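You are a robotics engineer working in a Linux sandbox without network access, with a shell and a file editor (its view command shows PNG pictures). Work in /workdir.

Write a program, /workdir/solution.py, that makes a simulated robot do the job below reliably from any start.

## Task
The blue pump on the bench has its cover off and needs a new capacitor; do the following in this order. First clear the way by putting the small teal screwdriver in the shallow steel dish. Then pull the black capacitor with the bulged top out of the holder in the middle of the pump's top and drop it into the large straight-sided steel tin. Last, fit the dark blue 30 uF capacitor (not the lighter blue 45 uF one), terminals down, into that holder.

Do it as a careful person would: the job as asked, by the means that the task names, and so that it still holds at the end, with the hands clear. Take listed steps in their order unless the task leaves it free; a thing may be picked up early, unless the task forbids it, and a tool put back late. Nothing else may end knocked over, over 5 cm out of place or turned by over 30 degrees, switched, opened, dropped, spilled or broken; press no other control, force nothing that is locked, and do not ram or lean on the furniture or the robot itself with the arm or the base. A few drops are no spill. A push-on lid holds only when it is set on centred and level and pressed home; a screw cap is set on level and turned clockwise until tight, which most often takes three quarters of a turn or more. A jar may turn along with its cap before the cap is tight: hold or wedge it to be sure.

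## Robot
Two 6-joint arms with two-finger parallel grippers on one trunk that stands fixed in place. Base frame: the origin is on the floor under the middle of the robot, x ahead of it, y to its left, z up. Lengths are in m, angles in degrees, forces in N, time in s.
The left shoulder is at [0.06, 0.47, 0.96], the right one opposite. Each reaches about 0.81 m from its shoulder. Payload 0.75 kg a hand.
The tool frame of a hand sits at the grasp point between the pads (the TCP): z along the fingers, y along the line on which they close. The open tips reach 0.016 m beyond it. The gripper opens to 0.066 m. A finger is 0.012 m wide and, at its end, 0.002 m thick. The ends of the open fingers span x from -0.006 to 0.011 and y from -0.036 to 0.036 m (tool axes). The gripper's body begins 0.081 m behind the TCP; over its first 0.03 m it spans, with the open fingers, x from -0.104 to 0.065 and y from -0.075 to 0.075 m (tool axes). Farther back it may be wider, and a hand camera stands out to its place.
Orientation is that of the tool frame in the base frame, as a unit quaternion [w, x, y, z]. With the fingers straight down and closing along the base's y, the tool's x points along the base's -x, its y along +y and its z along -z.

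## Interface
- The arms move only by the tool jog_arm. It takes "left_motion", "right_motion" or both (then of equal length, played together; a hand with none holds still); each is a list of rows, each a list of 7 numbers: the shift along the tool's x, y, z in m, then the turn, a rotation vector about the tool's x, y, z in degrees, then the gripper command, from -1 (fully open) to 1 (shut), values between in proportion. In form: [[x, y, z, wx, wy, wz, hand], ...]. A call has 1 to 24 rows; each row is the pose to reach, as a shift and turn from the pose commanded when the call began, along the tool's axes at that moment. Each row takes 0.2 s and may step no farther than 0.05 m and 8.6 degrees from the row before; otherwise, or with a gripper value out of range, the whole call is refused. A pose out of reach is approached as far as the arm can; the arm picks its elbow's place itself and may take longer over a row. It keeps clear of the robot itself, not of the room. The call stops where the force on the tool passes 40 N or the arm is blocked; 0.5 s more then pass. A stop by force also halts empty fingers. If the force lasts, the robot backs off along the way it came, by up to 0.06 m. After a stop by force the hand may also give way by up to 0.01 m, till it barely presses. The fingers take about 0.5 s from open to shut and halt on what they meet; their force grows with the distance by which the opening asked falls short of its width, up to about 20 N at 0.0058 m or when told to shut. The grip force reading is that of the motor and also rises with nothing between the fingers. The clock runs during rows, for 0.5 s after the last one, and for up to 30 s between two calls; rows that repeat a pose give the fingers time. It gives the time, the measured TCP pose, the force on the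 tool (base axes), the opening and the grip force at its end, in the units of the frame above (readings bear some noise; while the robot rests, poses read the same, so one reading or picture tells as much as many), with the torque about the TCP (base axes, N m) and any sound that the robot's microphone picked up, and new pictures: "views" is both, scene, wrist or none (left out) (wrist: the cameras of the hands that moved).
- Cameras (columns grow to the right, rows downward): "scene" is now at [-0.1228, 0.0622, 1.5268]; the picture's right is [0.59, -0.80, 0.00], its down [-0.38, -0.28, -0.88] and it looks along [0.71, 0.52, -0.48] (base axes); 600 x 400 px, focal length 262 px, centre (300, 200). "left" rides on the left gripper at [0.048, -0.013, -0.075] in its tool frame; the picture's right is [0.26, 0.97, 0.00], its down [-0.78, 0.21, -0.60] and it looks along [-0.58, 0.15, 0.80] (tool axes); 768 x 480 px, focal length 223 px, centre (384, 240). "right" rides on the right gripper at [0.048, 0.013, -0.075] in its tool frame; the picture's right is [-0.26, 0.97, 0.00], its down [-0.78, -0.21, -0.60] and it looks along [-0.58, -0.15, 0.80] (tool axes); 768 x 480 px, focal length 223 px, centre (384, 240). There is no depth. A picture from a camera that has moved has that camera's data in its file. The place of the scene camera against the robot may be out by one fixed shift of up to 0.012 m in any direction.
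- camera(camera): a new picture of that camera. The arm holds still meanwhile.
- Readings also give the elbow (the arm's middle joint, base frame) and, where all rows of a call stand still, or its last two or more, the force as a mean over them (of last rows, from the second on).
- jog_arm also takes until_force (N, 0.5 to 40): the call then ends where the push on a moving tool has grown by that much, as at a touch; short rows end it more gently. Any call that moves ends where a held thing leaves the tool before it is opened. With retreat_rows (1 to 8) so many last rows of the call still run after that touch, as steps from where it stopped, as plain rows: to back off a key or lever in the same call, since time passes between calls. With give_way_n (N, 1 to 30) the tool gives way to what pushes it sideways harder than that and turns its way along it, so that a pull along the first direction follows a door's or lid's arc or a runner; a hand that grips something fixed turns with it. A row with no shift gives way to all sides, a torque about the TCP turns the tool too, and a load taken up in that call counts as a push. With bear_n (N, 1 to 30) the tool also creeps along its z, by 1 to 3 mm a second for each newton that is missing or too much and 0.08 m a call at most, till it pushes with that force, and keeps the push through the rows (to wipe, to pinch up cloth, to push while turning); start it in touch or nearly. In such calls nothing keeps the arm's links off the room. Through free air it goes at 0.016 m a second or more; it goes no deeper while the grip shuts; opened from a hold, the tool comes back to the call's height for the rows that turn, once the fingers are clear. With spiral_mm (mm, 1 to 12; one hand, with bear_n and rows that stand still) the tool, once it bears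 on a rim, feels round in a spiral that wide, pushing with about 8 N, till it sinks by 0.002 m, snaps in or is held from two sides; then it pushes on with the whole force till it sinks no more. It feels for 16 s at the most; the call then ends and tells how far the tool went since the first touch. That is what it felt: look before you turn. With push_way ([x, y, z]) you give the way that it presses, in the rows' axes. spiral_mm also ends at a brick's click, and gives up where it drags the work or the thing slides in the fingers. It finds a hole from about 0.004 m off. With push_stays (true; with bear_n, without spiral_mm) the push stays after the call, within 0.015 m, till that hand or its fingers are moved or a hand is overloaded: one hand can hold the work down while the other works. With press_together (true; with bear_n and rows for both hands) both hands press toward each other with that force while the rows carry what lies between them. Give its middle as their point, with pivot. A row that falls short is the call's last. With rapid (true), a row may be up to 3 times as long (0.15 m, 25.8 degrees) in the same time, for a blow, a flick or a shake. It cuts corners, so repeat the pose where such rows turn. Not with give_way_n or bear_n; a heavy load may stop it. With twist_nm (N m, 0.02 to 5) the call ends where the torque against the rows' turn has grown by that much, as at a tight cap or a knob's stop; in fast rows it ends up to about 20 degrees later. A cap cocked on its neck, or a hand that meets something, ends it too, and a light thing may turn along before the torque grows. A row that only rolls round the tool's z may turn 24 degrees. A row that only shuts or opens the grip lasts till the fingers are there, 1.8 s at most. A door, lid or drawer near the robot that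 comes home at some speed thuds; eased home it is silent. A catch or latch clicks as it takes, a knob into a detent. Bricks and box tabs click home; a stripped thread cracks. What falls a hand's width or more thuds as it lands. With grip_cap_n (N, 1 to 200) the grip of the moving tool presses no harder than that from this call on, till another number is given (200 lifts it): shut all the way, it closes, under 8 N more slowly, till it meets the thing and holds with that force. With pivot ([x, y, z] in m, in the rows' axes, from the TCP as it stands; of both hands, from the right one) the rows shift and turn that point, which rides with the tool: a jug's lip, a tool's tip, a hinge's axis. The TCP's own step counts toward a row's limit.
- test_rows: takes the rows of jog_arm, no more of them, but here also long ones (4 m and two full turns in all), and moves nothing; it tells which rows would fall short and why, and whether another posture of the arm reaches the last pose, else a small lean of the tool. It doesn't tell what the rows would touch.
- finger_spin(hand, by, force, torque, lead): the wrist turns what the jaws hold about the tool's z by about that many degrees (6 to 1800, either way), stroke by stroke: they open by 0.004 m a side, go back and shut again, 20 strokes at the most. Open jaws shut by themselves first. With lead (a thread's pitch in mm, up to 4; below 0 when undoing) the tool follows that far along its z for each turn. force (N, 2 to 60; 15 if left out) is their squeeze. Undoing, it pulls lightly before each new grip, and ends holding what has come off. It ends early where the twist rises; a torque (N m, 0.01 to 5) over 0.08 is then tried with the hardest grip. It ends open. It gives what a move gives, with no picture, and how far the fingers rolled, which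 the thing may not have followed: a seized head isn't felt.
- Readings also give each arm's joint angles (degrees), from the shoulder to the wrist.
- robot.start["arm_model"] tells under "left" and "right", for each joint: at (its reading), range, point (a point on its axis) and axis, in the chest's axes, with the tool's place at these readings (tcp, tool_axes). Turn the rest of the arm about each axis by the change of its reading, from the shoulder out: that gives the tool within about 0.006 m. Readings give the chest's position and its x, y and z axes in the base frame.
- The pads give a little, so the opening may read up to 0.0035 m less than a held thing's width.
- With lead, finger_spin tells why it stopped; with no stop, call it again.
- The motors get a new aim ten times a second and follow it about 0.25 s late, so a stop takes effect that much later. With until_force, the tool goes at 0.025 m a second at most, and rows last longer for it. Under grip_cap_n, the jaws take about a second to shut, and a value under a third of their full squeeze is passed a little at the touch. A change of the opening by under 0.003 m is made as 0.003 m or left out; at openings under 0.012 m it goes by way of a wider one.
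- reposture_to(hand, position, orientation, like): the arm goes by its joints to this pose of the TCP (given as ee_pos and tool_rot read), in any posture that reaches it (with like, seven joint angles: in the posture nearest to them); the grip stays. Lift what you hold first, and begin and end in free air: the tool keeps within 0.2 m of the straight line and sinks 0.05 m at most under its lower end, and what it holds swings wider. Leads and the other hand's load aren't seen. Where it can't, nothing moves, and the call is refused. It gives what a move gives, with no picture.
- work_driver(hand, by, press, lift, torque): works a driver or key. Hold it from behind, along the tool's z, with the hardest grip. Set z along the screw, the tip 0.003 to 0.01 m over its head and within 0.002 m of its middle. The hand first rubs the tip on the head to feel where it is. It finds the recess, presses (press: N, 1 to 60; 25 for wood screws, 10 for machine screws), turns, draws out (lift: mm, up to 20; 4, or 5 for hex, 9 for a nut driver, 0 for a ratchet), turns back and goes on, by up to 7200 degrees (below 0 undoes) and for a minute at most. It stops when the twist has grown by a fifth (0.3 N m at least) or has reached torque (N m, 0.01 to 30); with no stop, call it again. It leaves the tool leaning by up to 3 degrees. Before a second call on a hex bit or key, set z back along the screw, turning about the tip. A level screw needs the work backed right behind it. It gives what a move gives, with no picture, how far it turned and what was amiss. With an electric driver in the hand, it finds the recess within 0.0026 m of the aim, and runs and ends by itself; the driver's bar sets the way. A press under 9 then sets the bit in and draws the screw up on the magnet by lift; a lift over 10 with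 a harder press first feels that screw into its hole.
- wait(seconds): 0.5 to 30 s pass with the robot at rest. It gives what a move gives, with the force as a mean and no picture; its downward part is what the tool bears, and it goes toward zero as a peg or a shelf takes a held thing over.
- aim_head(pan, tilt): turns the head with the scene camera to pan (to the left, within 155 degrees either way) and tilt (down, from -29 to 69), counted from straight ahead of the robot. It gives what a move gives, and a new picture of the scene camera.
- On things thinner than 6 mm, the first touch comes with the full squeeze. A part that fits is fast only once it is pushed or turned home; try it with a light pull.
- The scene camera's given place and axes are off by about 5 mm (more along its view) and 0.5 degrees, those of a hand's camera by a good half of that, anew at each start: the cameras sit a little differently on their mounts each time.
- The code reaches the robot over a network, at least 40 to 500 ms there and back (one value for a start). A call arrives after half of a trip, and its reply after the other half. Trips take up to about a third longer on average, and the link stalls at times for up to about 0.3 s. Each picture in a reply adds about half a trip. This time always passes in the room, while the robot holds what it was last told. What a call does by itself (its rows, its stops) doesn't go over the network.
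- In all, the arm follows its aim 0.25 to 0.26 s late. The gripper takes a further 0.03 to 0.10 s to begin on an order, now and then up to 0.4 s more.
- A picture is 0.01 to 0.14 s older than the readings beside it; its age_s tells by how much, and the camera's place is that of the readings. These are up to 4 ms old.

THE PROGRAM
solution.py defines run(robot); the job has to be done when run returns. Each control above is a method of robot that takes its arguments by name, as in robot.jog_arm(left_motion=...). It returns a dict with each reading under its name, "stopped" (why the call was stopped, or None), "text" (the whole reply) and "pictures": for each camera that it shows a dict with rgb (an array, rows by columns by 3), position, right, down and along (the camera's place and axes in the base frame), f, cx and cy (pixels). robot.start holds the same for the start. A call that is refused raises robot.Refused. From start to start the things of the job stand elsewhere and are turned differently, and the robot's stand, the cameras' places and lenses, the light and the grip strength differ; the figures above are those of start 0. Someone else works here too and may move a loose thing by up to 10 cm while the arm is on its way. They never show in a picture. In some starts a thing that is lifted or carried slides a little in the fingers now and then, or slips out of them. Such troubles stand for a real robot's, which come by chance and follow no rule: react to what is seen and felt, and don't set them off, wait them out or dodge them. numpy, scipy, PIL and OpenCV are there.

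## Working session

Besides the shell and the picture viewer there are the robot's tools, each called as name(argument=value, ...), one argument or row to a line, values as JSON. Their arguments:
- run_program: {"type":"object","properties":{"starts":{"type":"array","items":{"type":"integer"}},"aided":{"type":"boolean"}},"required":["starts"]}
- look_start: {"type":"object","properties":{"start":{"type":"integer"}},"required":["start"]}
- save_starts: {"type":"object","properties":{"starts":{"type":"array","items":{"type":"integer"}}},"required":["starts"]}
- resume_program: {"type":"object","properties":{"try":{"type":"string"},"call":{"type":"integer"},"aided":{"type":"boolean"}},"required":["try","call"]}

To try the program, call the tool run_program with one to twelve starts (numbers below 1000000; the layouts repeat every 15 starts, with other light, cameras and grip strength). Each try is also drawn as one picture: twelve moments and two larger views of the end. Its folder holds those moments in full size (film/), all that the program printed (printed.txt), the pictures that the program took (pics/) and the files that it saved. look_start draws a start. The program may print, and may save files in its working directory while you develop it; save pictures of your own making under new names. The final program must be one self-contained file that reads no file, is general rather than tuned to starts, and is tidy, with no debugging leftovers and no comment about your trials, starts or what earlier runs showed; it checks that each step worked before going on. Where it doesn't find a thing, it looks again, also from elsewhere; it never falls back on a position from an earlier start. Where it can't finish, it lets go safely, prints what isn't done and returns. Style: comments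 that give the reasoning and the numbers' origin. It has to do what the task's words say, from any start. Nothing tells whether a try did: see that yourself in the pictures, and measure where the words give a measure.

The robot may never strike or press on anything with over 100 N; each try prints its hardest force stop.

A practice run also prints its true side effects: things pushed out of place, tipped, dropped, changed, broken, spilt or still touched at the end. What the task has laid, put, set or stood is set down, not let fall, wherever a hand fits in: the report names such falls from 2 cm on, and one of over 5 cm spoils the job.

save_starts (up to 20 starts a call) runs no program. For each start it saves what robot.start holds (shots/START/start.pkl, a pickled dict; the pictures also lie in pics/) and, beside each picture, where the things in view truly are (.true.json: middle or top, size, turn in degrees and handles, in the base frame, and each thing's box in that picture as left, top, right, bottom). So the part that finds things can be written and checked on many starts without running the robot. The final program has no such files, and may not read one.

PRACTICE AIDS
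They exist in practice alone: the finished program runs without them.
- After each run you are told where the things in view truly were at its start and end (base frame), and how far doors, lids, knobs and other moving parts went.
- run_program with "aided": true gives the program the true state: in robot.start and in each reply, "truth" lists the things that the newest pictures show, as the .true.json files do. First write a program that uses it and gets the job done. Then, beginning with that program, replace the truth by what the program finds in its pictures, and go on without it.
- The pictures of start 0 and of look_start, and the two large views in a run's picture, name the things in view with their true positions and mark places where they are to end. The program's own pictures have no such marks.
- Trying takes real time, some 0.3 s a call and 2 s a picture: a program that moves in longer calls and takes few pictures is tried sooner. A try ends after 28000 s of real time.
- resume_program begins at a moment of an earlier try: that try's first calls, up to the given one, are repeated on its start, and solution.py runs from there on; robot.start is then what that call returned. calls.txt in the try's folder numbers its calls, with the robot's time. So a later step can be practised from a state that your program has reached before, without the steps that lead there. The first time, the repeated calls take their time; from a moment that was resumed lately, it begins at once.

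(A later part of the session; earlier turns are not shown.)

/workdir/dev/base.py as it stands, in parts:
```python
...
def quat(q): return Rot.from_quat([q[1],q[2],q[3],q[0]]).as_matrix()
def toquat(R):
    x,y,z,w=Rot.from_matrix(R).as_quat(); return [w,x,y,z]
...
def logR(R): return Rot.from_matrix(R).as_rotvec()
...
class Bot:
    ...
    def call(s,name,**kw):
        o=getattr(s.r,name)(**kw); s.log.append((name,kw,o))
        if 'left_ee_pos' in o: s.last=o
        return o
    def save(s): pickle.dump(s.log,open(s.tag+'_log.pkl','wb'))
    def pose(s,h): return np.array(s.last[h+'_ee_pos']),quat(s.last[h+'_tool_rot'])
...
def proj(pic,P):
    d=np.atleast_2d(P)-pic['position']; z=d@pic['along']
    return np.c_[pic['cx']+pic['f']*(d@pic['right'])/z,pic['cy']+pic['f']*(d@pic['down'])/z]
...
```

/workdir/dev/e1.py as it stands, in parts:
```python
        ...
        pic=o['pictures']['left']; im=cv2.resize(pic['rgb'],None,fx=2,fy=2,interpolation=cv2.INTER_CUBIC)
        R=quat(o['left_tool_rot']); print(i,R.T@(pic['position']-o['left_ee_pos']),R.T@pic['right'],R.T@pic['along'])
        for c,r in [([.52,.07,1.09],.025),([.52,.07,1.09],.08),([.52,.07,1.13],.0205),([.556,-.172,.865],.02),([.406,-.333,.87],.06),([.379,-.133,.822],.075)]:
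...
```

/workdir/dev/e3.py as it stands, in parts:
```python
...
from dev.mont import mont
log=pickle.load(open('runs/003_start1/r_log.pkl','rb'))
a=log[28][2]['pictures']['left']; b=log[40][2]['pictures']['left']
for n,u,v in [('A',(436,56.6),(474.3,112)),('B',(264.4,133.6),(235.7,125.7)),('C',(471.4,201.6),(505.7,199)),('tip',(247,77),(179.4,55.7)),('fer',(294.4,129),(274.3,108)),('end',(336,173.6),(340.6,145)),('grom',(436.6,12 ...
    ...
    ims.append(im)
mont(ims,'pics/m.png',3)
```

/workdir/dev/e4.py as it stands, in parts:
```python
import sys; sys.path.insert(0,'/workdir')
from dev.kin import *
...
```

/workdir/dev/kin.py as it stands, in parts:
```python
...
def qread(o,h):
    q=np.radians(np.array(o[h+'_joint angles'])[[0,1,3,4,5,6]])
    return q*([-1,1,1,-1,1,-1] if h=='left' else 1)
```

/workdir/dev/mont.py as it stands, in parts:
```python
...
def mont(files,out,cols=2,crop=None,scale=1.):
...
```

```bash
cd /workdir; cat > dev/e5.py <<'E'
import sys; sys.path.insert(0,'/workdir')
from dev.kin import *
from dev.mont import mont
log=pickle.load(open('runs/003_start1/r_log.pkl','rb'))
ims=[]
for i in (9,13,16):
    o=log[i][2]; pic=o['pictures']['scene']; p=np.array(o['left_ee_pos']); R=quat(o['left_tool_rot'])
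    # rectify onto the tool plane facing the camera
    v=R.T@(pic['position']-p); print(i,v)
    ax=0 if abs(v[1])>abs(v[0]) else 1
    for off in ((np.sign(v[1])*.04,0) if ax==0 else (0,)):
        g=np.mgrid[-.12:.12:.0005,-.30:.04:.0005]; Q=np.zeros((g[0].size,3)); Q[:,ax]=g[0].ravel(); Q[:,2]=g[1].ravel(); Q[:,1-ax]=off
        uv=(proj(pic,p+Q@R.T)-.5).astype(np.float32).reshape(*g[0].shape,2)
        im=cv2.remap(pic['rgb'],uv[...,0],uv[...,1],cv2.INTER_CUBIC); im=np.clip(im*1.5,0,255).astype(np.uint8)
        for k in range(0,680,40): cv2.line(im,(k,0),(k,480),(0,255,0) if k!=600 else (255,0,0),1); cv2.putText(im,str(k//2-300),(k+2,12),0,.35,(255,255,0))
        for k in range(0,480,40): cv2.line(im,(0,k),(680,k),(0,255,0) if k!=240 else (255,0,0),1); cv2.putText(im,str(k//2-120),(2,k-2),0,.35,(255,255,0))
        ims.append(im)
mont(ims[:1]+ims[1:2]+ims[3:5],'pics/m.png',2)
E
python3 dev/e5.py
```

```text
9 [-0.30979502 -0.05198414 -0.08036538]
13 [-0.05315329  0.31037017 -0.07994758]
16 [ 0.05001432 -0.30897413 -0.07863944]
```

View /workdir/pics/m.png

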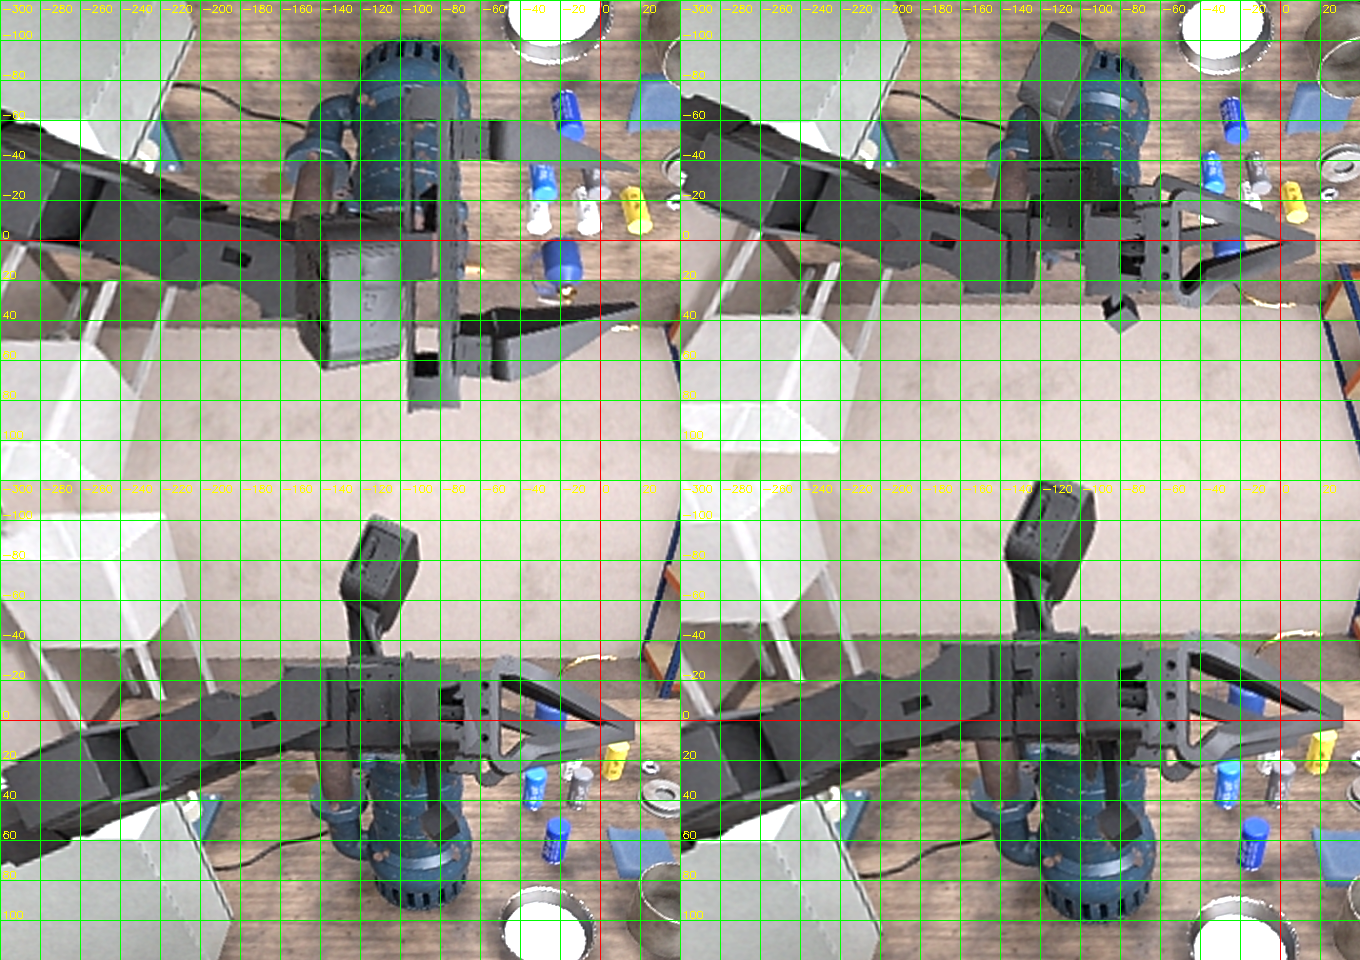

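```bash
cd /workdir; cat > dev/e6.py <<'E'
import sys; sys.path.insert(0,'/workdir')
from dev.kin import *
np.set_printoptions(precision=2,suppress=True,linewidth=200)
log=pickle.load(open('runs/004_start1/r_log.pkl','rb'))
h='left'
def jac(q):
    p,R=fk(h,q); J=np.zeros((6,6))
    for j in range(6):
        d=q.copy(); d[j]+=1e-5; p1,R1=fk(h,d); J[:3,j]=(p1-p)/1e-5; J[3:,j]=logR(R1@R.T)/1e-5
    return J
o=log[0][2]; p=np.array([.3,.47,1.16]);R=aim(0,90); prev=o
D=[]
for i,(n,kw,o) in enumerate(log[1:]):
    if n!='jog_arm': continue
    r=np.array(kw[h+'_motion'][-1]); A=R
    p=p+A@r[:3]; R=rv(A@np.radians(r[3:6]))@R
    q=qread(o,h); qc=ik(h,p,R,q); tau=-jac(q).T@np.r_[o[h+'_wrist_force'],o[h+'_moment']]
    lag=np.degrees(qc-q)
    print(i,'dq',np.degrees(q-qread(prev,h)),'lag',lag,'tau',tau)
    D.append((lag,tau)); prev=o
D=np.array(D)
for j in range(6):
    c=np.polyfit(D[:,1,j],D[:,0,j],1); print(j,c,np.std(np.polyval(c,D[:,1,j])-D[:,0,j]))
E
python3 dev/e6.py
```

```text
0 dq [  0.    2.8 -11.2   0.    8.3   0. ] lag [ 0.05 -0.05 -0.34  0.1  -0.01  0.15] tau [-0.04 -0.75 -4.23 -0.07 -1.56  0.02]
1 dq [-47.5   4.8   1.4  11.9 -44.2 -16.8] lag [-0.02  0.07 -0.66  0.09 -0.33  0.02] tau [-0.93 -1.6  -4.67  0.09 -3.2   0.03]
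2 dq [ -6.9  39.  -34.1  13.6  -4.7 -18.6] lag [-0.04  0.07 -1.39  0.17  0.32 -0.01] tau [-2.83 -3.3  -6.99  0.33 -5.56 -0.03]
3 dq [-0.1  0.1 -0.2  0.1  0.1 -0.1] lag [-0.03 -0.59 -0.4   0.13  0.03 -0.43] tau [-1.84 -1.16 -3.77  0.13 -3.22 -0.04]
4 dq [ 0.   0.   0.3  0.2  0.  -0.6] lag [ 0.05 -1.28  0.5  -0.09 -0.54 -0.2 ] tau [ 1.26  2.25  3.9  -0.34  2.94 -0.02]
6 dq [ 1.3  2.1 -1.  -0.9 -2.1  0.7] lag [ 0.09 -0.48  0.28  0.14 -0.78 -0.14] tau [-1.67 -0.62 -3.52  0.14 -3.63  0.09]
7 dq [ 0.   0.5  0.   0.3 -0.6 -0.1] lag [ 0.07 -0.05 -0.27  0.12 -0.08  0.  ] tau [1.12 2.94 2.28 0.02 0.72 0.03]
8 dq [0.  0.4 0.  0.  0.1 0.1] lag [ 0.05 -0.15 -0.54  0.13  0.33  0.04] tau [-1.96 -1.83 -5.06  0.37 -4.28  0.09]
10 dq [ 0.4  1.5 -1.7  0.   0.   0.3] lag [ 0.18 -0.12 -0.18 -0.14 -0.06 -0.04] tau [-1.73 -0.78 -5.1   0.23 -5.18  0.01]
11 dq [ 0.1  0.2  0.   0.  -0.2  0. ] lag [ 0.24 -0.45  0.4  -0.47 -0.44 -0.04] tau [ 0.36  2.76  1.14 -0.2  -0.43 -0.02]
13 dq [ 0.   0.  -0.1 -0.2 -0.1 -0.1] lag [ 0.24 -0.45  0.5  -0.27 -0.34  0.06] tau [-0.02  2.86  1.06 -0.37 -0.49  0.  ]
14 dq [ -0.1   5.4 -18.1  -1.8  12.6   5.5] lag [-0.01 -1.48  1.39 -0.14 -0.92 -0.1 ] tau [-2.6  -4.08 -6.23 -0.11 -6.25  0.  ]
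15 dq [ -3.3 -24.2  38.6 -18.  -19.3  22.6] lag [-0.03 -2.62  0.52 -0.36 -0.48  0.55] tau [-0.13  1.55  6.57 -0.32  4.57 -0.02]
16 dq [ -6.6  22.2 -29.3  -4.1   9.    6.8] lag [ 0.1  -0.93  0.35 -0.62 -0.73  0.5 ] tau [-0.6  -1.44 -3.69 -0.23 -3.74  0.04]
17 dq [  0.5  13.6  20.7  -1.5 -32.8   1.1] lag [ 0.03 -0.69 -0.34 -0.09 -0.59 -0.18] tau [ 0.44 -1.33 -5.68  0.03 -4.17 -0.02]
18 dq [ 0.   0.   0.   0.6  0.  -0.6] lag [ 0.1  -1.2   0.43 -0.02 -1.12 -0.45] tau [-0.2  -0.85 -3.07  0.08 -2.29  0.07]
19 dq [ 0.   0.   0.4  0.2 -0.9 -0.5] lag [ 0.18 -1.66  0.62 -0.25 -0.56 -0.09] tau [-0.24  2.2   4.06  0.05  2.2   0.07]
21 dq [ 0.1  2.9  1.9 -0.4 -5.2  0.3] lag [ 0.07 -0.86  0.89 -0.04 -0.88 -0.2 ] tau [ 0.9   3.62  2.62  0.01  0.74 -0.09]
22 dq [ 0.   1.2  1.4  0.7 -2.3 -0.8] lag [-0.01 -0.32  0.06 -0.4  -0.23  0.39] tau [-0.18  2.62  0.69  0.07 -0.36  0.09]
23 dq [ 0.   0.9 -0.8 -0.4 -0.1  0.9] lag [-0.08 -0.01  0.19 -0.21 -0.42 -0.08] tau [ 1.11  1.84 -3.67  0.04 -2.6  -0.1 ]
24 dq [ 0.   0.3 -0.1  0.  -1.1  0. ] lag [-0.14  0.86  0.34 -0.23 -0.18 -0.21] tau [-0.98  7.4   2.56 -0.07  0.02  0.05]
25 dq [ 0.   0.4 -0.1 -0.3 -1.   0. ] lag [-0.22  2.16  0.66  0.16  0.13 -0.48] tau [-0.69 10.42  1.71 -0.03 -0.8   0.05]
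26 dq [ 0.7  0.1 -0.2  0.1  0.  -0.2] lag [-0.92  2.06  0.86  0.06  0.13 -0.28] tau [-1.68 10.93  2.97 -0.22 -0.01 -0.08]
27 dq [-1.5 -2.1 -2.8  0.3 13.4 -0.1] lag [-0.13 -3.19 -0.19 -0.17 -0.05 -0.07] tau [-0.27 -6.01 -4.11 -0.13 -1.24 -0.07]
28 dq [ -3.4 -34.1   2.1  12.6  22.  -17.7] lag [-0.31 -2.43 -0.79  0.48  0.19 -0.59] tau [-0.39 -5.03 -3.85  0.33 -1.1   0.04]
29 dq [ 13.7 -25.1  27.1  11.1  -9.4 -12.1] lag [ 0.32 -2.03  0.78 -0.19 -0.94  0.13] tau [ 1.86  0.4   4.8  -0.    3.04  0.07]
30 dq [ 6.4 14.8 -7.9 -4.2 -9.2  5.5] lag [ 0.14 -0.26 -0.4   0.16 -0.29 -0.31] tau [-0.61 -1.87 -5.92  0.35 -3.26 -0.03]
31 dq [-0.1  1.6 -0.9  0.9  0.4 -0.9] lag [ 0.   -0.26 -0.54 -0.37 -0.12  0.32] tau [-1.93 -1.66 -5.96  0.25 -3.5   0.08]
32 dq [-0.1  0.  -0.2 -0.4  0.2  0.6] lag [-0.05 -0.22 -0.34 -0.24 -0.22  0.03] tau [-1.24 -1.15 -4.89  0.12 -2.91 -0.04]
34 dq [ 0.9  8.  -5.7 -0.6 -1.8  0.6] lag [ 0.36 -0.13 -0.76 -0.28 -0.69  0.2 ] tau [-0.01 -1.23 -5.78  0.4  -3.99 -0.05]
35 dq [ 0.5  0.2 -0.5 -0.4 -0.5  0.4] lag [ 0.37 -0.31 -0.41 -0.22 -0.9   0.24] tau [-0.45 -0.98 -5.5   0.26 -3.8  -0.06]
37 dq [ 0.1  0.1 -0.1  0.3 -0.3  0. ] lag [ 0.27 -0.41 -0.31 -0.52 -0.6   0.24] tau [-0.79  2.7  -2.08 -0.01 -2.37 -0.  ]
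38 dq [ 0.   0.1 -1.8 -0.7  1.5  0.7] lag [ 0.28 -0.42 -0.55 -0.58 -0.25  0.53] tau [-0.71 -3.   -7.08  0.35 -4.02 -0.08]
39 dq [ 0.1  0.2 -2.1 -0.7  1.9  1. ] lag [ 0.18 -0.46 -0.61 -0.58 -0.25  0.47] tau [-1.15 -3.11 -6.84  0.25 -3.96 -0.04]
40 dq [ 0.   0.3 -2.2 -0.7  1.8  0.9] lag [ 0.18 -0.51 -0.72 -0.53 -0.09  0.46] tau [-1.1  -2.66 -7.    0.25 -4.33 -0.04]
41 dq [ 0.   0.2 -2.5 -0.6  2.1  0.9] lag [ 0.18 -0.36 -0.68 -0.54 -0.16  0.42] tau [-1.36 -2.76 -6.94  0.18 -4.42 -0.03]
42 dq [ 0.   0.8 -3.  -0.5  2.2  0.8] lag [ 0.19 -0.71 -0.33 -0.6  -0.26  0.45] tau [-0.75 -3.73 -7.71  0.39 -4.85 -0.03]
43 dq [ 0.   0.6 -2.8 -0.6  2.2  0.8] lag [ 0.19 -0.73 -0.38 -0.52 -0.26  0.45] tau [-0.96 -4.01 -7.88  0.32 -5.09 -0.06]
44 dq [ 0.   0.9 -3.5 -0.5  2.4  0.9] lag [ 0.19 -0.91  0.01 -0.51 -0.35  0.34] tau [-1.59 -4.1  -7.92  0.14 -5.37 -0.02]
45 dq [ 0.   0.7 -3.3 -0.5  2.4  0.9] lag [ 0.19 -0.72 -0.12 -0.47 -0.3   0.23] tau [-0.34 -4.23 -8.18  0.47 -5.77 -0.04]
46 dq [ -2.4 -26.4  35.3   3.5  -6.2  -5.2] lag [ 0.01 -2.37  0.46  0.11 -0.55 -0.26] tau [ 0.37  0.2   5.21 -0.32  3.27  0.06]
47 dq [  1.8   9.  -23.7  -9.7  30.    8. ] lag [ 0.29 -0.07 -0.93 -0.08  0.27  0.22] tau [-0.23 -3.18 -7.07  0.27 -4.62  0.02]
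48 dq [  8.2  -0.1   5.5  -4.4  -2.8 -22.5] lag [ 0.34 -2.48  0.51 -0.27 -0.48 -0.02] tau [ 0.92  1.08  6.23  0.04  4.58 -0.05]
0 [0.05 0.1 ] 0.2102360183413792
1 [ 0.15 -0.59] 0.8887954989481435
2 [0.09 0.18] 0.4318362610710783
3 [-0.08 -0.18] 0.27056207841574453
4 [-0.02 -0.38] 0.34708308950787875
5 [-0.91  0.05] 0.29443530071970414
```

```bash
cd /workdir; cat > solution.py <<'E'
import sys,os
sys.path.insert(0,'/workdir')
from dev.kin import *
np.set_printoptions(precision=2,suppress=True,linewidth=200)
def run(robot):
    b=Bot(robot)
    h='left'
    b.go(h,[.3,.47,1.2])
    R=aim(-35,40); p=np.array([.49,.1,1.19])
    b.go(h,[.36,.3,1.22],aim(-30,50))
    o=b.call('reposture_to',hand=h,position=list(p),orientation=toquat(R)); print(o['text'])
    pc,Rc=p.copy(),R.copy()
    def rep(m):
        p1,R1=b.pose(h); q=ik(h,p1,R1,qread(b.last,h)); qc=ik(h,pc,Rc,q)
        print(m,'cmd',(pc-p)*1e3,'meas',(p1-p)*1e3,'q',np.degrees(q),'lag',np.degrees(qc-q),'F',b.last[h+'_wrist_force'])
    rep('start')
    for k in range(2): b.call('wait',seconds=3); rep('wait')
    q0=ik(h,pc,Rc,qread(b.last,h))
    qq=q0.copy()
    for j,st,seq in [(0,.15,[1]*4+[-1]*8+[1]*4),(1,.4,[1]*4+[-1]*10+[1]*8),(2,.4,[1]*4+[-1]*8+[1]*6),(4,.3,[1]*4+[-1]*8+[1]*5)]:
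        for s in seq:
            qq[j]+=np.radians(st*s); p2,R2=fk(h,qq)
            row=[*(Rc.T@(p2-pc)),*np.degrees(logR(Rc.T@R2)),-1]
            b.call('jog_arm',left_motion=[[float(x) for x in row]]); pc,Rc=p2,R2; rep(f'j{j} {s:+d}')
    b.save()
E
```

```text
(no output)
```

run_program(
  starts=[3],
)

```text
start 3: the program ran to its end; ended at 79 s after 78 calls; force stops 0; side effects: none; picture: runs/005_start3/film.png
truly, at the start (base frame, m): small screwdriver middle [0.475, 0.021, 1.1], turned 180.0 degrees; nut dish middle [0.365, -0.116, 0.801], turned -84.0 degrees; bulged capacitor middle [0.52, 0.07, 1.094], turned 130.0 degrees; scrap tin middle [0.403, -0.315, 0.825], turned 131.0 degrees; new dark blue thirty microfarad capacitor middle [0.567, -0.152, 0.822], turned 26.0 degrees; vice jaw middle [0.42, -0.705, 0.85], slid to 0.0 (shut 0.0, open 0.08); blue pump cord middle [0.569, 0.25, 0.897]
truly, at the end (base frame, m): small screwdriver middle [0.475, 0.021, 1.1], turned 180.0 degrees; nut dish middle [0.365, -0.116, 0.801], turned -84.0 degrees; bulged capacitor middle [0.52, 0.07, 1.094], turned 130.0 degrees; scrap tin middle [0.403, -0.315, 0.825], turned 131.0 degrees; new dark blue thirty microfarad capacitor middle [0.567, -0.152, 0.822], turned 26.0 degrees; blue submersible pump middle [0.522, 0.109, 0.947], turned 90.0 degrees; blue pump cord middle [0.569, 0.25, 0.897]; blue pump impeller middle [0.52, 0.07, 0.807], turned to 0.0 degrees (shut 0.0, open 360.0); vice jaw middle [0.42, -0.705, 0.85], slid to 0.0 (shut 0.0, open 0.08)
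truly, parts that move: vice jaw slides from 0 (shut) to 80 (open) mm: 0 at the start, 0 to 0 on the way, 0 at the end; blue pump impeller turns from 0 (shut) to 360 (open) degrees: 0 at the start, 0 to 0 on the way, 0 at the end
 -2.3, 3.8]
j4 +1 cmd [  0.31   0.01 -16.37] meas [  2.9  -1.9 -23.8] q [-42.81  14.59  62.44   7.38  56.56  -9.35] lag [ 0.   -0.76 -0.06 -0.15  0.21  0.24] F [4.5, -4.2, 5.2]
j4 +1 cmd [ -0.16   0.55 -17.13] meas [  2.2  -1.7 -24.7] q [-42.87  14.58  62.49   7.44  56.8   -9.44] lag [ 0.06 -0.75 -0.11 -0.21  0.26  0.33] F [-0.4, 0.7, 1.3]
j4 -1 cmd [  0.31   0.01 -16.37] meas [  2.   -1.6 -25.1] q [-42.86  14.61  62.46   7.38  56.94  -9.45] lag [ 0.05 -0.78 -0.08 -0.15 -0.18  0.34] F [-7.5, 6.3, -6.2]
j4 -1 cmd [  0.79  -0.53 -15.61] meas [  1.9  -1.9 -24.8] q [-42.9   14.67  62.31   7.4   57.06  -9.2 ] lag [ 0.09 -0.84  0.07 -0.18 -0.59  0.09] F [-1.1, -0.7, 2.8]
j4 -1 cmd [  1.26  -1.06 -14.85] meas [  2.2  -2.1 -24.7] q [-42.74  14.67  62.32   6.87  56.91  -8.55] lag [-0.07 -0.84  0.07  0.35 -0.74 -0.56] F [-6.0, 4.6, -3.2]
j4 -1 cmd [  1.72  -1.59 -14.08] meas [  2.7  -3.1 -23.5] q [-42.79  14.69  62.26   6.95  56.53  -8.57] lag [-0.02 -0.86  0.12  0.27 -0.66 -0.54] F [-5.9, 3.4, -0.2]
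j4 -1 cmd [  2.18  -2.12 -13.3 ] meas [  3.   -3.6 -23.2] q [-42.82  14.63  62.43   7.04  56.13  -8.73] lag [ 0.01 -0.8  -0.05  0.19 -0.57 -0.38] F [-2.6, 0.5, 1.8]
j4 -1 cmd [  2.64  -2.65 -12.53] meas [  3.8  -3.9 -22.4] q [-42.82  14.73  62.23   7.14  56.05  -8.75] lag [ 0.01 -0.9   0.15  0.09 -0.78 -0.36] F [-9.6, 8.0, -5.5]
j4 -1 cmd [  3.1   -3.18 -11.75] meas [  4.2  -4.9 -21.1] q [-42.84  14.71  62.24   7.08  55.6   -8.71] lag [ 0.02 -0.88  0.14  0.15 -0.63 -0.4 ] F [1.4, -2.4, 5.1]
j4 -1 cmd [  3.55  -3.7  -10.96] meas [  4.2  -5.1 -21.1] q [-42.83  14.7   62.27   7.02  55.52  -8.82] lag [ 0.02 -0.87  0.11  0.21 -0.85 -0.29] F [-11.1, 9.2, -7.3]
j4 +1 cmd [  3.1   -3.18 -11.75] meas [  4.3  -5.  -21.1] q [-42.81  14.7   62.27   7.    55.52  -8.8 ] lag [ 0.   -0.87  0.11  0.23 -0.55 -0.31] F [0.7, -1.0, 4.0]
j4 +1 cmd [  2.64  -2.65 -12.53] meas [  4.6  -4.9 -23.8] q [-42.78  14.6   62.95   7.02  54.94  -8.84] lag [-0.04 -0.77 -0.57  0.21  0.33 -0.27] F [8.2, -8.1, 10.3]
j4 +1 cmd [  2.18  -2.12 -13.3 ] meas [  5.   -3.9 -24.3] q [-42.78  14.66  62.85   7.38  55.23  -9.33] lag [-0.03 -0.83 -0.47 -0.15  0.33  0.23] F [5.9, -5.2, 6.2]
j4 +1 cmd [  1.72  -1.59 -14.08] meas [  4.   -3.  -25.9] q [-42.73  14.68  62.81   7.11  55.86  -9.13] lag [-0.09 -0.85 -0.43  0.12  0.01  0.02] F [-11.0, 10.7, -10.6]
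j4 +1 cmd [  1.26  -1.06 -14.85] meas [  3.7  -2.9 -26.2] q [-42.79  14.72  62.73   7.29  56.09  -9.37] lag [-0.02 -0.89 -0.35 -0.06  0.08  0.26] F [-4.9, 4.0, -4.6]
```

```bash
cd /workdir; cat runs/005_start3/printed.txt | grep -v "^right\|^chest" | sed 's/  */ /g; s/cmd \[[^]]*\]//' | cut -c1-160
```

```text
 go left err mm [-1.5 0.3 -1.1] deg [0. 0. 0.] q [-0.1, -16.5, 0.0, 80.0, 0.1, 117.1, -0.2] F [-10.3, -0.6, -16.3] w 0.0659 0.0 None t 1.4
 go left err mm [ 2.2 -2.7 1. ] deg [0.6 0.5 0.2] q [29.9, -21.6, 0.0, 89.1, -0.3, 73.4, -0.1] F [9.2, -3.9, 11.1] w 0.0659 0.1 None t 4.1
t: 5.7
left_ee_pos: [0.4896, 0.1025, 1.1791]
left_tool_rot: [0.389, 0.274, 0.871, -0.121]
left_wrist_force: [-14.2, 14.4, -10.9]
left_moment: [0.27, 0.43, 0.04]
left_gripper_width: 0.0659
left_gripper_force: 0.1
left_joint angles: [42.7, 13.3, 0.0, 62.3, -7.1, 56.8, 9.0]
left_elbow: [0.153, 0.3839, 1.238]
head pan, tilt: [-13.9, 43.7]
start  meas [ -0.4 2.5 -10.9] q [-42.61 13.23 62.45 7. 56.7 -8.95] lag [-0.2 -0.2 -0.87 0.23 -0.83 -0.16] F [-14.2, 14.4, -10.9]
wait  meas [ 0.3 1.4 -9.8] q [-42.71 13.36 62.22 7.24 56.48 -9.06] lag [-0.11 -0.33 -0.64 -0.01 -0.61 -0.05] F [-12.2, 11.0, -8.3]
wait  meas [ 0.6 1. -8.7] q [-42.67 13.51 61.8 7.07 56.69 -8.96] lag [-0.14 -0.48 -0.22 0.15 -0.83 -0.15] F [-8.4, 8.9, -5.4]
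j0 +1  meas [ 0.6 0.9 -8.5] q [-42.74 13.47 61.88 7.3 56.57 -9.05] lag [ 0.08 -0.45 -0.3 -0.07 -0.7 -0.06] F [-14.2, 12.5, -12.7]
j0 +1  meas [ 1.2 1.7 -8.7] q [-42.61 13.44 61.97 7.18 56.5 -8.9 ] lag [ 0.09 -0.41 -0.39 0.04 -0.63 -0.21] F [-7.1, 5.1, -3.3]
j0 +1  meas [ 1.4 1.8 -8.7] q [-42.58 13.46 61.94 7.16 56.5 -8.86] lag [ 0.22 -0.43 -0.36 0.07 -0.64 -0.24] F [-6.7, 5.1, -3.6]
j0 +1  meas [ 2.9 3.5 -8.6] q [-42.29 13.44 61.96 6.97 56.45 -8.95] lag [ 0.08 -0.41 -0.38 0.26 -0.58 -0.16] F [-8.4, 7.0, -4.3]
j0 -1  meas [ 4.1 3.2 -7.6] q [-42.3 13.42 62.05 7.24 55.9 -9.09] lag [-0.06 -0.39 -0.47 -0.02 -0.04 -0.02] F [0.4, 0.2, 3.3]
j0 -1  meas [ 3.5 2.1 -7.4] q [-42.42 13.51 61.88 7.24 56. -9.24] lag [-0.09 -0.48 -0.3 -0.02 -0.14 0.14] F [-9.3, 11.0, -9.6]
j0 -1  meas [ 2.7 1. -7.3] q [-42.61 13.55 61.8 7.41 56.06 -9.45] lag [-0.05 -0.52 -0.22 -0.18 -0.2 0.34] F [-5.6, 6.4, -4.6]
j0 -1  meas [ 2.5 0.6 -7.4] q [-42.66 13.54 61.86 7.45 55.98 -9.49] lag [-0.15 -0.51 -0.28 -0.23 -0.11 0.38] F [1.6, -0.8, 5.2]
j0 -1  meas [ 1. -1.3 -7.7] q [-42.9 13.54 61.92 7.45 55.91 -9.49] lag [-0.06 -0.51 -0.34 -0.22 -0.05 0.39] F [4.4, -1.7, 7.2]
j0 -1  meas [ 0.8 -1.6 -7.9] q [-42.91 13.61 61.8 7.34 56.06 -9.35] lag [-0.2 -0.58 -0.22 -0.11 -0.2 0.24] F [-4.6, 4.5, -2.1]
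j0 -1  meas [-1. -3.7 -7.9] q [-43.19 13.58 61.86 7.36 55.98 -9.36] lag [-0.07 -0.55 -0.28 -0.13 -0.11 0.26] F [4.6, -3.7, 8.0]
j0 -1  meas [-1.8 -4.8 -8. ] q [-43.31 13.59 61.88 7.3 55.93 -9.36] lag [-0.1 -0.56 -0.3 -0.07 -0.06 0.25] F [-4.1, 5.9, -3.0]
j0 +1  meas [-2. -5. -8.1] q [-43.35 13.58 61.91 7.34 55.91 -9.4 ] lag [ 0.09 -0.55 -0.33 -0.11 -0.04 0.3 ] F [4.6, -3.3, 6.3]
j0 +1  meas [-2. -5. -8.4] q [-43.42 13.59 61.95 7.57 55.91 -9.64] lag [ 0.31 -0.56 -0.37 -0.34 -0.05 0.53] F [2.9, -2.8, 4.4]
j0 +1  meas [-1.6 -4.5 -8.6] q [-43.31 13.57 62.01 7.42 55.87 -9.39] lag [ 0.35 -0.54 -0.43 -0.19 -0. 0.28] F [6.2, -6.8, 10.4]
j0 +1  meas [ 0.1 -2.9 -8.6] q [-43.08 13.63 61.93 7.44 55.9 -9.4 ] lag [ 0.27 -0.6 -0.34 -0.21 -0.03 0.29] F [-2.7, 3.1, -2.3]
j1 +1  meas [ 0.6 -2.4 -11. ] q [-42.98 13.83 61.86 7.32 56.23 -9.1 ] lag [ 0.17 -0.4 -0.28 -0.09 -0.37 -0.01] F [-15.2, 12.4, -12.3]
j1 +1  meas [ 2.1 -2.5 -14. ] q [-42.8 14.15 61.81 7.02 56.27 -8.91] lag [-0.01 -0.32 -0.23 0.21 -0.41 -0.2 ] F [-8.2, 6.0, -2.6]
j1 +1  meas [ 4.3 -4. -19.4] q [-42.84 14.82 61.65 7.28 56.28 -9.1 ] lag [ 0.03 -0.59 -0.06 -0.05 -0.42 -0. ] F [-12.9, 12.8, -11.4]
j1 +1  meas [ 5.2 -5.2 -22.7] q [-42.81 15.12 61.74 7.12 56.08 -8.97] lag [ 0. -0.49 -0.16 0.1 -0.21 -0.14] F [-9.8, 9.5, -6.8]
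j1 -1  meas [ 4.8 -4.8 -22.6] q [-42.82 15.19 61.48 7.12 56.55 -8.97] lag [ 0.01 -0.96 0.1 0.1 -0.68 -0.14] F [-14.7, 12.5, -14.0]
j1 -1  meas [ 4.5 -5. -22.5] q [-42.83 15.15 61.55 7.01 56.48 -8.96] lag [ 0.01 -1.32 0.03 0.21 -0.62 -0.15] F [-4.2, 2.1, -4.4]
j1 -1  meas [ 4.6 -5. -22.3] q [-42.82 15.17 61.47 7. 56.53 -8.94] lag [ 0.01 -1.75 0.11 0.23 -0.67 -0.17] F [6.1, -7.0, 5.5]
j1 -1  meas [ 5.3 -4.7 -21.6] q [-42.8 15.16 61.47 7.2 56.37 -8.94] lag [-0.01 -2.13 0.11 0.02 -0.5 -0.17] F [10.4, -8.5, 5.6]
j1 -1  meas [ 5. -4.7 -20.8] q [-42.82 14.98 61.68 7.22 56.09 -8.98] lag [ 0.01 -2.35 -0.1 0. -0.23 -0.12] F [16.5, -16.0, 9.4]
j1 -1  meas [ 3.9 -3.2 -16.4] q [-42.78 14.57 61.59 7.18 56.26 -8.93] lag [-0.03 -2.34 -0.01 0.04 -0.39 -0.17] F [13.9, -12.9, 6.4]
j1 -1  meas [ 2.8 -2.5 -14. ] q [-42.75 14.18 61.85 7.03 56.06 -8.85] lag [-0.06 -2.35 -0.27 0.2 -0.2 -0.26] F [6.6, -6.8, -1.1]
j1 -1  meas [ 2. -1.4 -12.4] q [-42.78 13.92 61.93 7.21 56.18 -8.89] lag [-0.03 -2.49 -0.35 0.02 -0.32 -0.22] F [9.0, -7.2, 3.3]
j1 -1  meas [ 0.8 -0.3 -7.5] q [-42.81 13.57 61.68 7.29 56.41 -8.96] lag [-0. -2.54 -0.1 -0.06 -0.54 -0.15] F [9.8, -8.4, 3.8]
j1 -1  meas [-1.2 1.4 0.1] q [-42.87 12.76 61.84 7.49 56.1 -9.29] lag [ 0.06 -2.13 -0.26 -0.27 -0.24 0.18] F [13.6, -11.9, 8.2]
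j1 +1  meas [-0.9 1.4 0.6] q [-42.86 12.78 61.77 7.53 56.06 -9.29] lag [ 0.05 -1.75 -0.19 -0.31 -0.2 0.18] F [3.8, -2.0, -2.6]
j1 +1  meas [-1. 1.4 0.7] q [-42.9 12.77 61.78 7.62 56.06 -9.45] lag [ 0.08 -1.34 -0.2 -0.4 -0.2 0.34] F [6.0, -5.0, 5.1]
j1 +1  meas [-1.3 1.7 0.3] q [-42.86 12.81 61.67 7.48 56.36 -9.4 ] lag [ 0.05 -0.98 -0.09 -0.25 -0.49 0.29] F [-5.0, 6.9, -7.9]
j1 +1  meas [-1.1 1.1 0.5] q [-42.96 12.81 61.73 7.75 56.11 -9.7 ] lag [ 0.15 -0.58 -0.15 -0.52 -0.25 0.59] F [7.5, -6.3, 10.4]
j1 +1  meas [-1.8 -0.2 -0.5] q [-42.98 12.88 61.78 7.31 56.06 -9.37] lag [ 0.17 -0.25 -0.2 -0.09 -0.2 0.26] F [-7.7, 7.3, -3.6]
j1 +1  meas [-0.3 -0.8 -3.2] q [-42.91 13.19 61.76 7.28 55.96 -9.24] lag [ 0.1 -0.16 -0.18 -0.05 -0.09 0.13] F [2.4, -2.3, 7.4]
j1 +1  meas [ 1. -1.9 -8.5] q [-42.95 13.7 61.77 7.43 56.06 -9.28] lag [ 0.14 -0.27 -0.19 -0.2 -0.2 0.17] F [-6.6, 5.8, -4.6]
j1 +1  meas [ 2.1 -3.2 -12.4] q [-42.95 13.92 62.15 7.43 55.55 -9.37] lag [ 0.14 -0.1 -0.57 -0.21 0.32 0.26] F [-7.3, 6.6, -4.9]
j2 +1  meas [ 3. -4. -17.1] q [-42.91 14.4 62.04 7.27 55.85 -9.13] lag [ 0.1 -0.57 -0.06 -0.04 0.01 0.02] F [5.2, -4.0, 8.9]
j2 +1  meas [ 3. -3.7 -19.5] q [-42.91 14.35 62.49 7.37 55.64 -9.23] lag [ 0.1 -0.52 -0.11 -0.14 0.23 0.13] F [4.7, -3.7, 9.8]
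j2 +1  meas [ 2.9 -3.5 -20.6] q [-42.92 14.43 62.45 7.38 55.88 -9.26] lag [ 0.1 -0.61 0.33 -0.16 -0.02 0.15] F [-0.2, 1.0, 3.8]
j2 +1  meas [ 2. -2.7 -26.9] q [-42.92 14.47 63.16 7.35 56.08 -9.28] lag [ 0.1 -0.64 0.02 -0.13 -0.22 0.17] F [4.0, -5.5, 9.3]
j2 -1  meas [ 2.2 -2.5 -27.2] q [-42.88 14.46 63.23 7.32 56.01 -9.24] lag [ 0.07 -0.63 -0.45 -0.1 -0.15 0.14] F [-9.1, 6.9, -5.6]
j2 -1  meas [ 2.4 -2.9 -25.7] q [-42.87 14.5 62.96 7.23 56.05 -9.16] lag [ 0.06 -0.68 -0.58 -0.01 -0.19 0.05] F [-0.3, -0.3, 1.5]
j2 -1  meas [ 2.7 -3.2 -23.8] q [-42.81 14.48 62.78 7.05 55.92 -9.03] lag [ 0. -0.65 -0.8 0.18 -0.06 -0.08] F [-14.6, 12.6, -13.7]
j2 -1  meas [ 2.8 -3.4 -22. ] q [-42.82 14.52 62.44 7.03 56.07 -9.12] lag [ 0.01 -0.69 -0.86 0.2 -0.21 0.01] F [-13.6, 11.2, -12.3]
j2 -1  meas [ 3.4 -4.3 -19.1] q [-42.85 14.53 62.14 7.07 55.8 -9.21] lag [ 0.04 -0.7 -0.96 0.16 0.07 0.1 ] F [-2.6, 1.8, 0.0]
j2 -1  meas [ 3.8 -4.3 -13.3] q [-42.81 14.54 61.28 7.01 56.07 -9.13] lag [-0. -0.71 -0.5 0.22 -0.21 0.02] F [-13.3, 12.7, -12.3]
j2 -1  meas [ 3.9 -4.5 -9.4] q [-42.87 14.59 60.6 7.17 56.36 -9.12] lag [ 0.06 -0.77 -0.22 0.06 -0.5 0.01] F [-14.6, 15.0, -14.5]
j2 -1  meas [ 4.4 -4.3 -6.9] q [-42.86 14.64 60.18 7.29 56.5 -9.18] lag [ 0.05 -0.81 -0.2 -0.06 -0.63 0.07] F [-10.9, 9.4, -8.5]
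j2 +1  meas [ 4.7 -4.3 -6.7] q [-42.82 14.5 60.49 7.26 56.05 -9.14] lag [ 0.01 -0.67 -0.11 -0.03 -0.18 0.03] F [3.5, -3.3, 7.2]
j2 +1  meas [ 4.7 -4.4 -6.9] q [-42.82 14.61 60.3 7.2 56.27 -9.14] lag [ 0.01 -0.78 0.48 0.02 -0.41 0.03] F [-0.4, -0.2, 3.7]
j2 +1  meas [ 4.9 -3.8 -11.8] q [-42.82 14.51 61.22 7.45 55.83 -9.2 ] lag [ 0.01 -0.68 -0.04 -0.22 0.04 0.09] F [6.0, -4.0, 10.2]
j2 +1  meas [ 5.1 -3.8 -14.8] q [-42.8 14.66 61.38 7.42 55.95 -9.26] lag [-0.01 -0.83 0.2 -0.19 -0.08 0.15] F [6.3, -5.7, 10.2]
j2 +1  meas [ 3.4 -4.6 -21. ] q [-42.86 14.58 62.36 7.05 55.68 -9. ] lag [ 0.05 -0.75 -0.38 0.18 0.18 -0.11] F [3.3, -4.2, 4.9]
j2 +1  meas [ 3.3 -2.4 -22.6] q [-42.83 14.54 62.47 7.45 56.21 -9.37] lag [ 0.02 -0.71 -0.09 -0.22 -0.34 0.26] F [-7.7, 8.0, -7.3]
j4 +1  meas [ 3.2 -2.4 -22.6] q [-42.84 14.52 62.49 7.45 56.2 -9.38] lag [ 0.03 -0.69 -0.11 -0.23 -0.04 0.27] F [-6.3, 7.6, -4.3]
j4 +1  meas [ 2.9 -2.3 -23.1] q [-42.82 14.56 62.44 7.32 56.41 -9.32] lag [ 0.01 -0.73 -0.06 -0.09 0.06 0.21] F [3.2, -2.3, 3.8]
j4 +1  meas [ 2.9 -1.9 -23.8] q [-42.81 14.59 62.44 7.38 56.56 -9.35] lag [ 0. -0.76 -0.06 -0.15 0.21 0.24] F [4.5, -4.2, 5.2]
j4 +1  meas [ 2.2 -1.7 -24.7] q [-42.87 14.58 62.49 7.44 56.8 -9.44] lag [ 0.06 -0.75 -0.11 -0.21 0.26 0.33] F [-0.4, 0.7, 1.3]
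j4 -1  meas [ 2. -1.6 -25.1] q [-42.86 14.61 62.46 7.38 56.94 -9.45] lag [ 0.05 -0.78 -0.08 -0.15 -0.18 0.34] F [-7.5, 6.3, -6.2]
j4 -1  meas [ 1.9 -1.9 -24.8] q [-42.9 14.67 62.31 7.4 57.06 -9.2 ] lag [ 0.09 -0.84 0.07 -0.18 -0.59 0.09] F [-1.1, -0.7, 2.8]
j4 -1  meas [ 2.2 -2.1 -24.7] q [-42.74 14.67 62.32 6.87 56.91 -8.55] lag [-0.07 -0.84 0.07 0.35 -0.74 -0.56] F [-6.0, 4.6, -3.2]
j4 -1  meas [ 2.7 -3.1 -23.5] q [-42.79 14.69 62.26 6.95 56.53 -8.57] lag [-0.02 -0.86 0.12 0.27 -0.66 -0.54] F [-5.9, 3.4, -0.2]
j4 -1  meas [ 3. -3.6 -23.2] q [-42.82 14.63 62.43 7.04 56.13 -8.73] lag [ 0.01 -0.8 -0.05 0.19 -0.57 -0.38] F [-2.6, 0.5, 1.8]
j4 -1  meas [ 3.8 -3.9 -22.4] q [-42.82 14.73 62.23 7.14 56.05 -8.75] lag [ 0.01 -0.9 0.15 0.09 -0.78 -0.36] F [-9.6, 8.0, -5.5]
j4 -1  meas [ 4.2 -4.9 -21.1] q [-42.84 14.71 62.24 7.08 55.6 -8.71] lag [ 0.02 -0.88 0.14 0.15 -0.63 -0.4 ] F [1.4, -2.4, 5.1]
j4 -1  meas [ 4.2 -5.1 -21.1] q [-42.83 14.7 62.27 7.02 55.52 -8.82] lag [ 0.02 -0.87 0.11 0.21 -0.85 -0.29] F [-11.1, 9.2, -7.3]
j4 +1  meas [ 4.3 -5. -21.1] q [-42.81 14.7 62.27 7. 55.52 -8.8 ] lag [ 0. -0.87 0.11 0.23 -0.55 -0.31] F [0.7, -1.0, 4.0]
j4 +1  meas [ 4.6 -4.9 -23.8] q [-42.78 14.6 62.95 7.02 54.94 -8.84] lag [-0.04 -0.77 -0.57 0.21 0.33 -0.27] F [8.2, -8.1, 10.3]
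j4 +1  meas [ 5. -3.9 -24.3] q [-42.78 14.66 62.85 7.38 55.23 -9.33] lag [-0.03 -0.83 -0.47 -0.15 0.33 0.23] F [5.9, -5.2, 6.2]
j4 +1  meas [ 4. -3. -25.9] q [-42.73 14.68 62.81 7.11 55.86 -9.13] lag [-0.09 -0.85 -0.43 0.12 0.01 0.02] F [-11.0, 10.7, -10.6]
j4 +1  meas [ 3.7 -2.9 -26.2] q [-42.79 14.72 62.73 7.29 56.09 -9.37] lag [-0.02 -0.89 -0.35 -0.06 0.08 0.26] F [-4.9, 4.0, -4.6]
```

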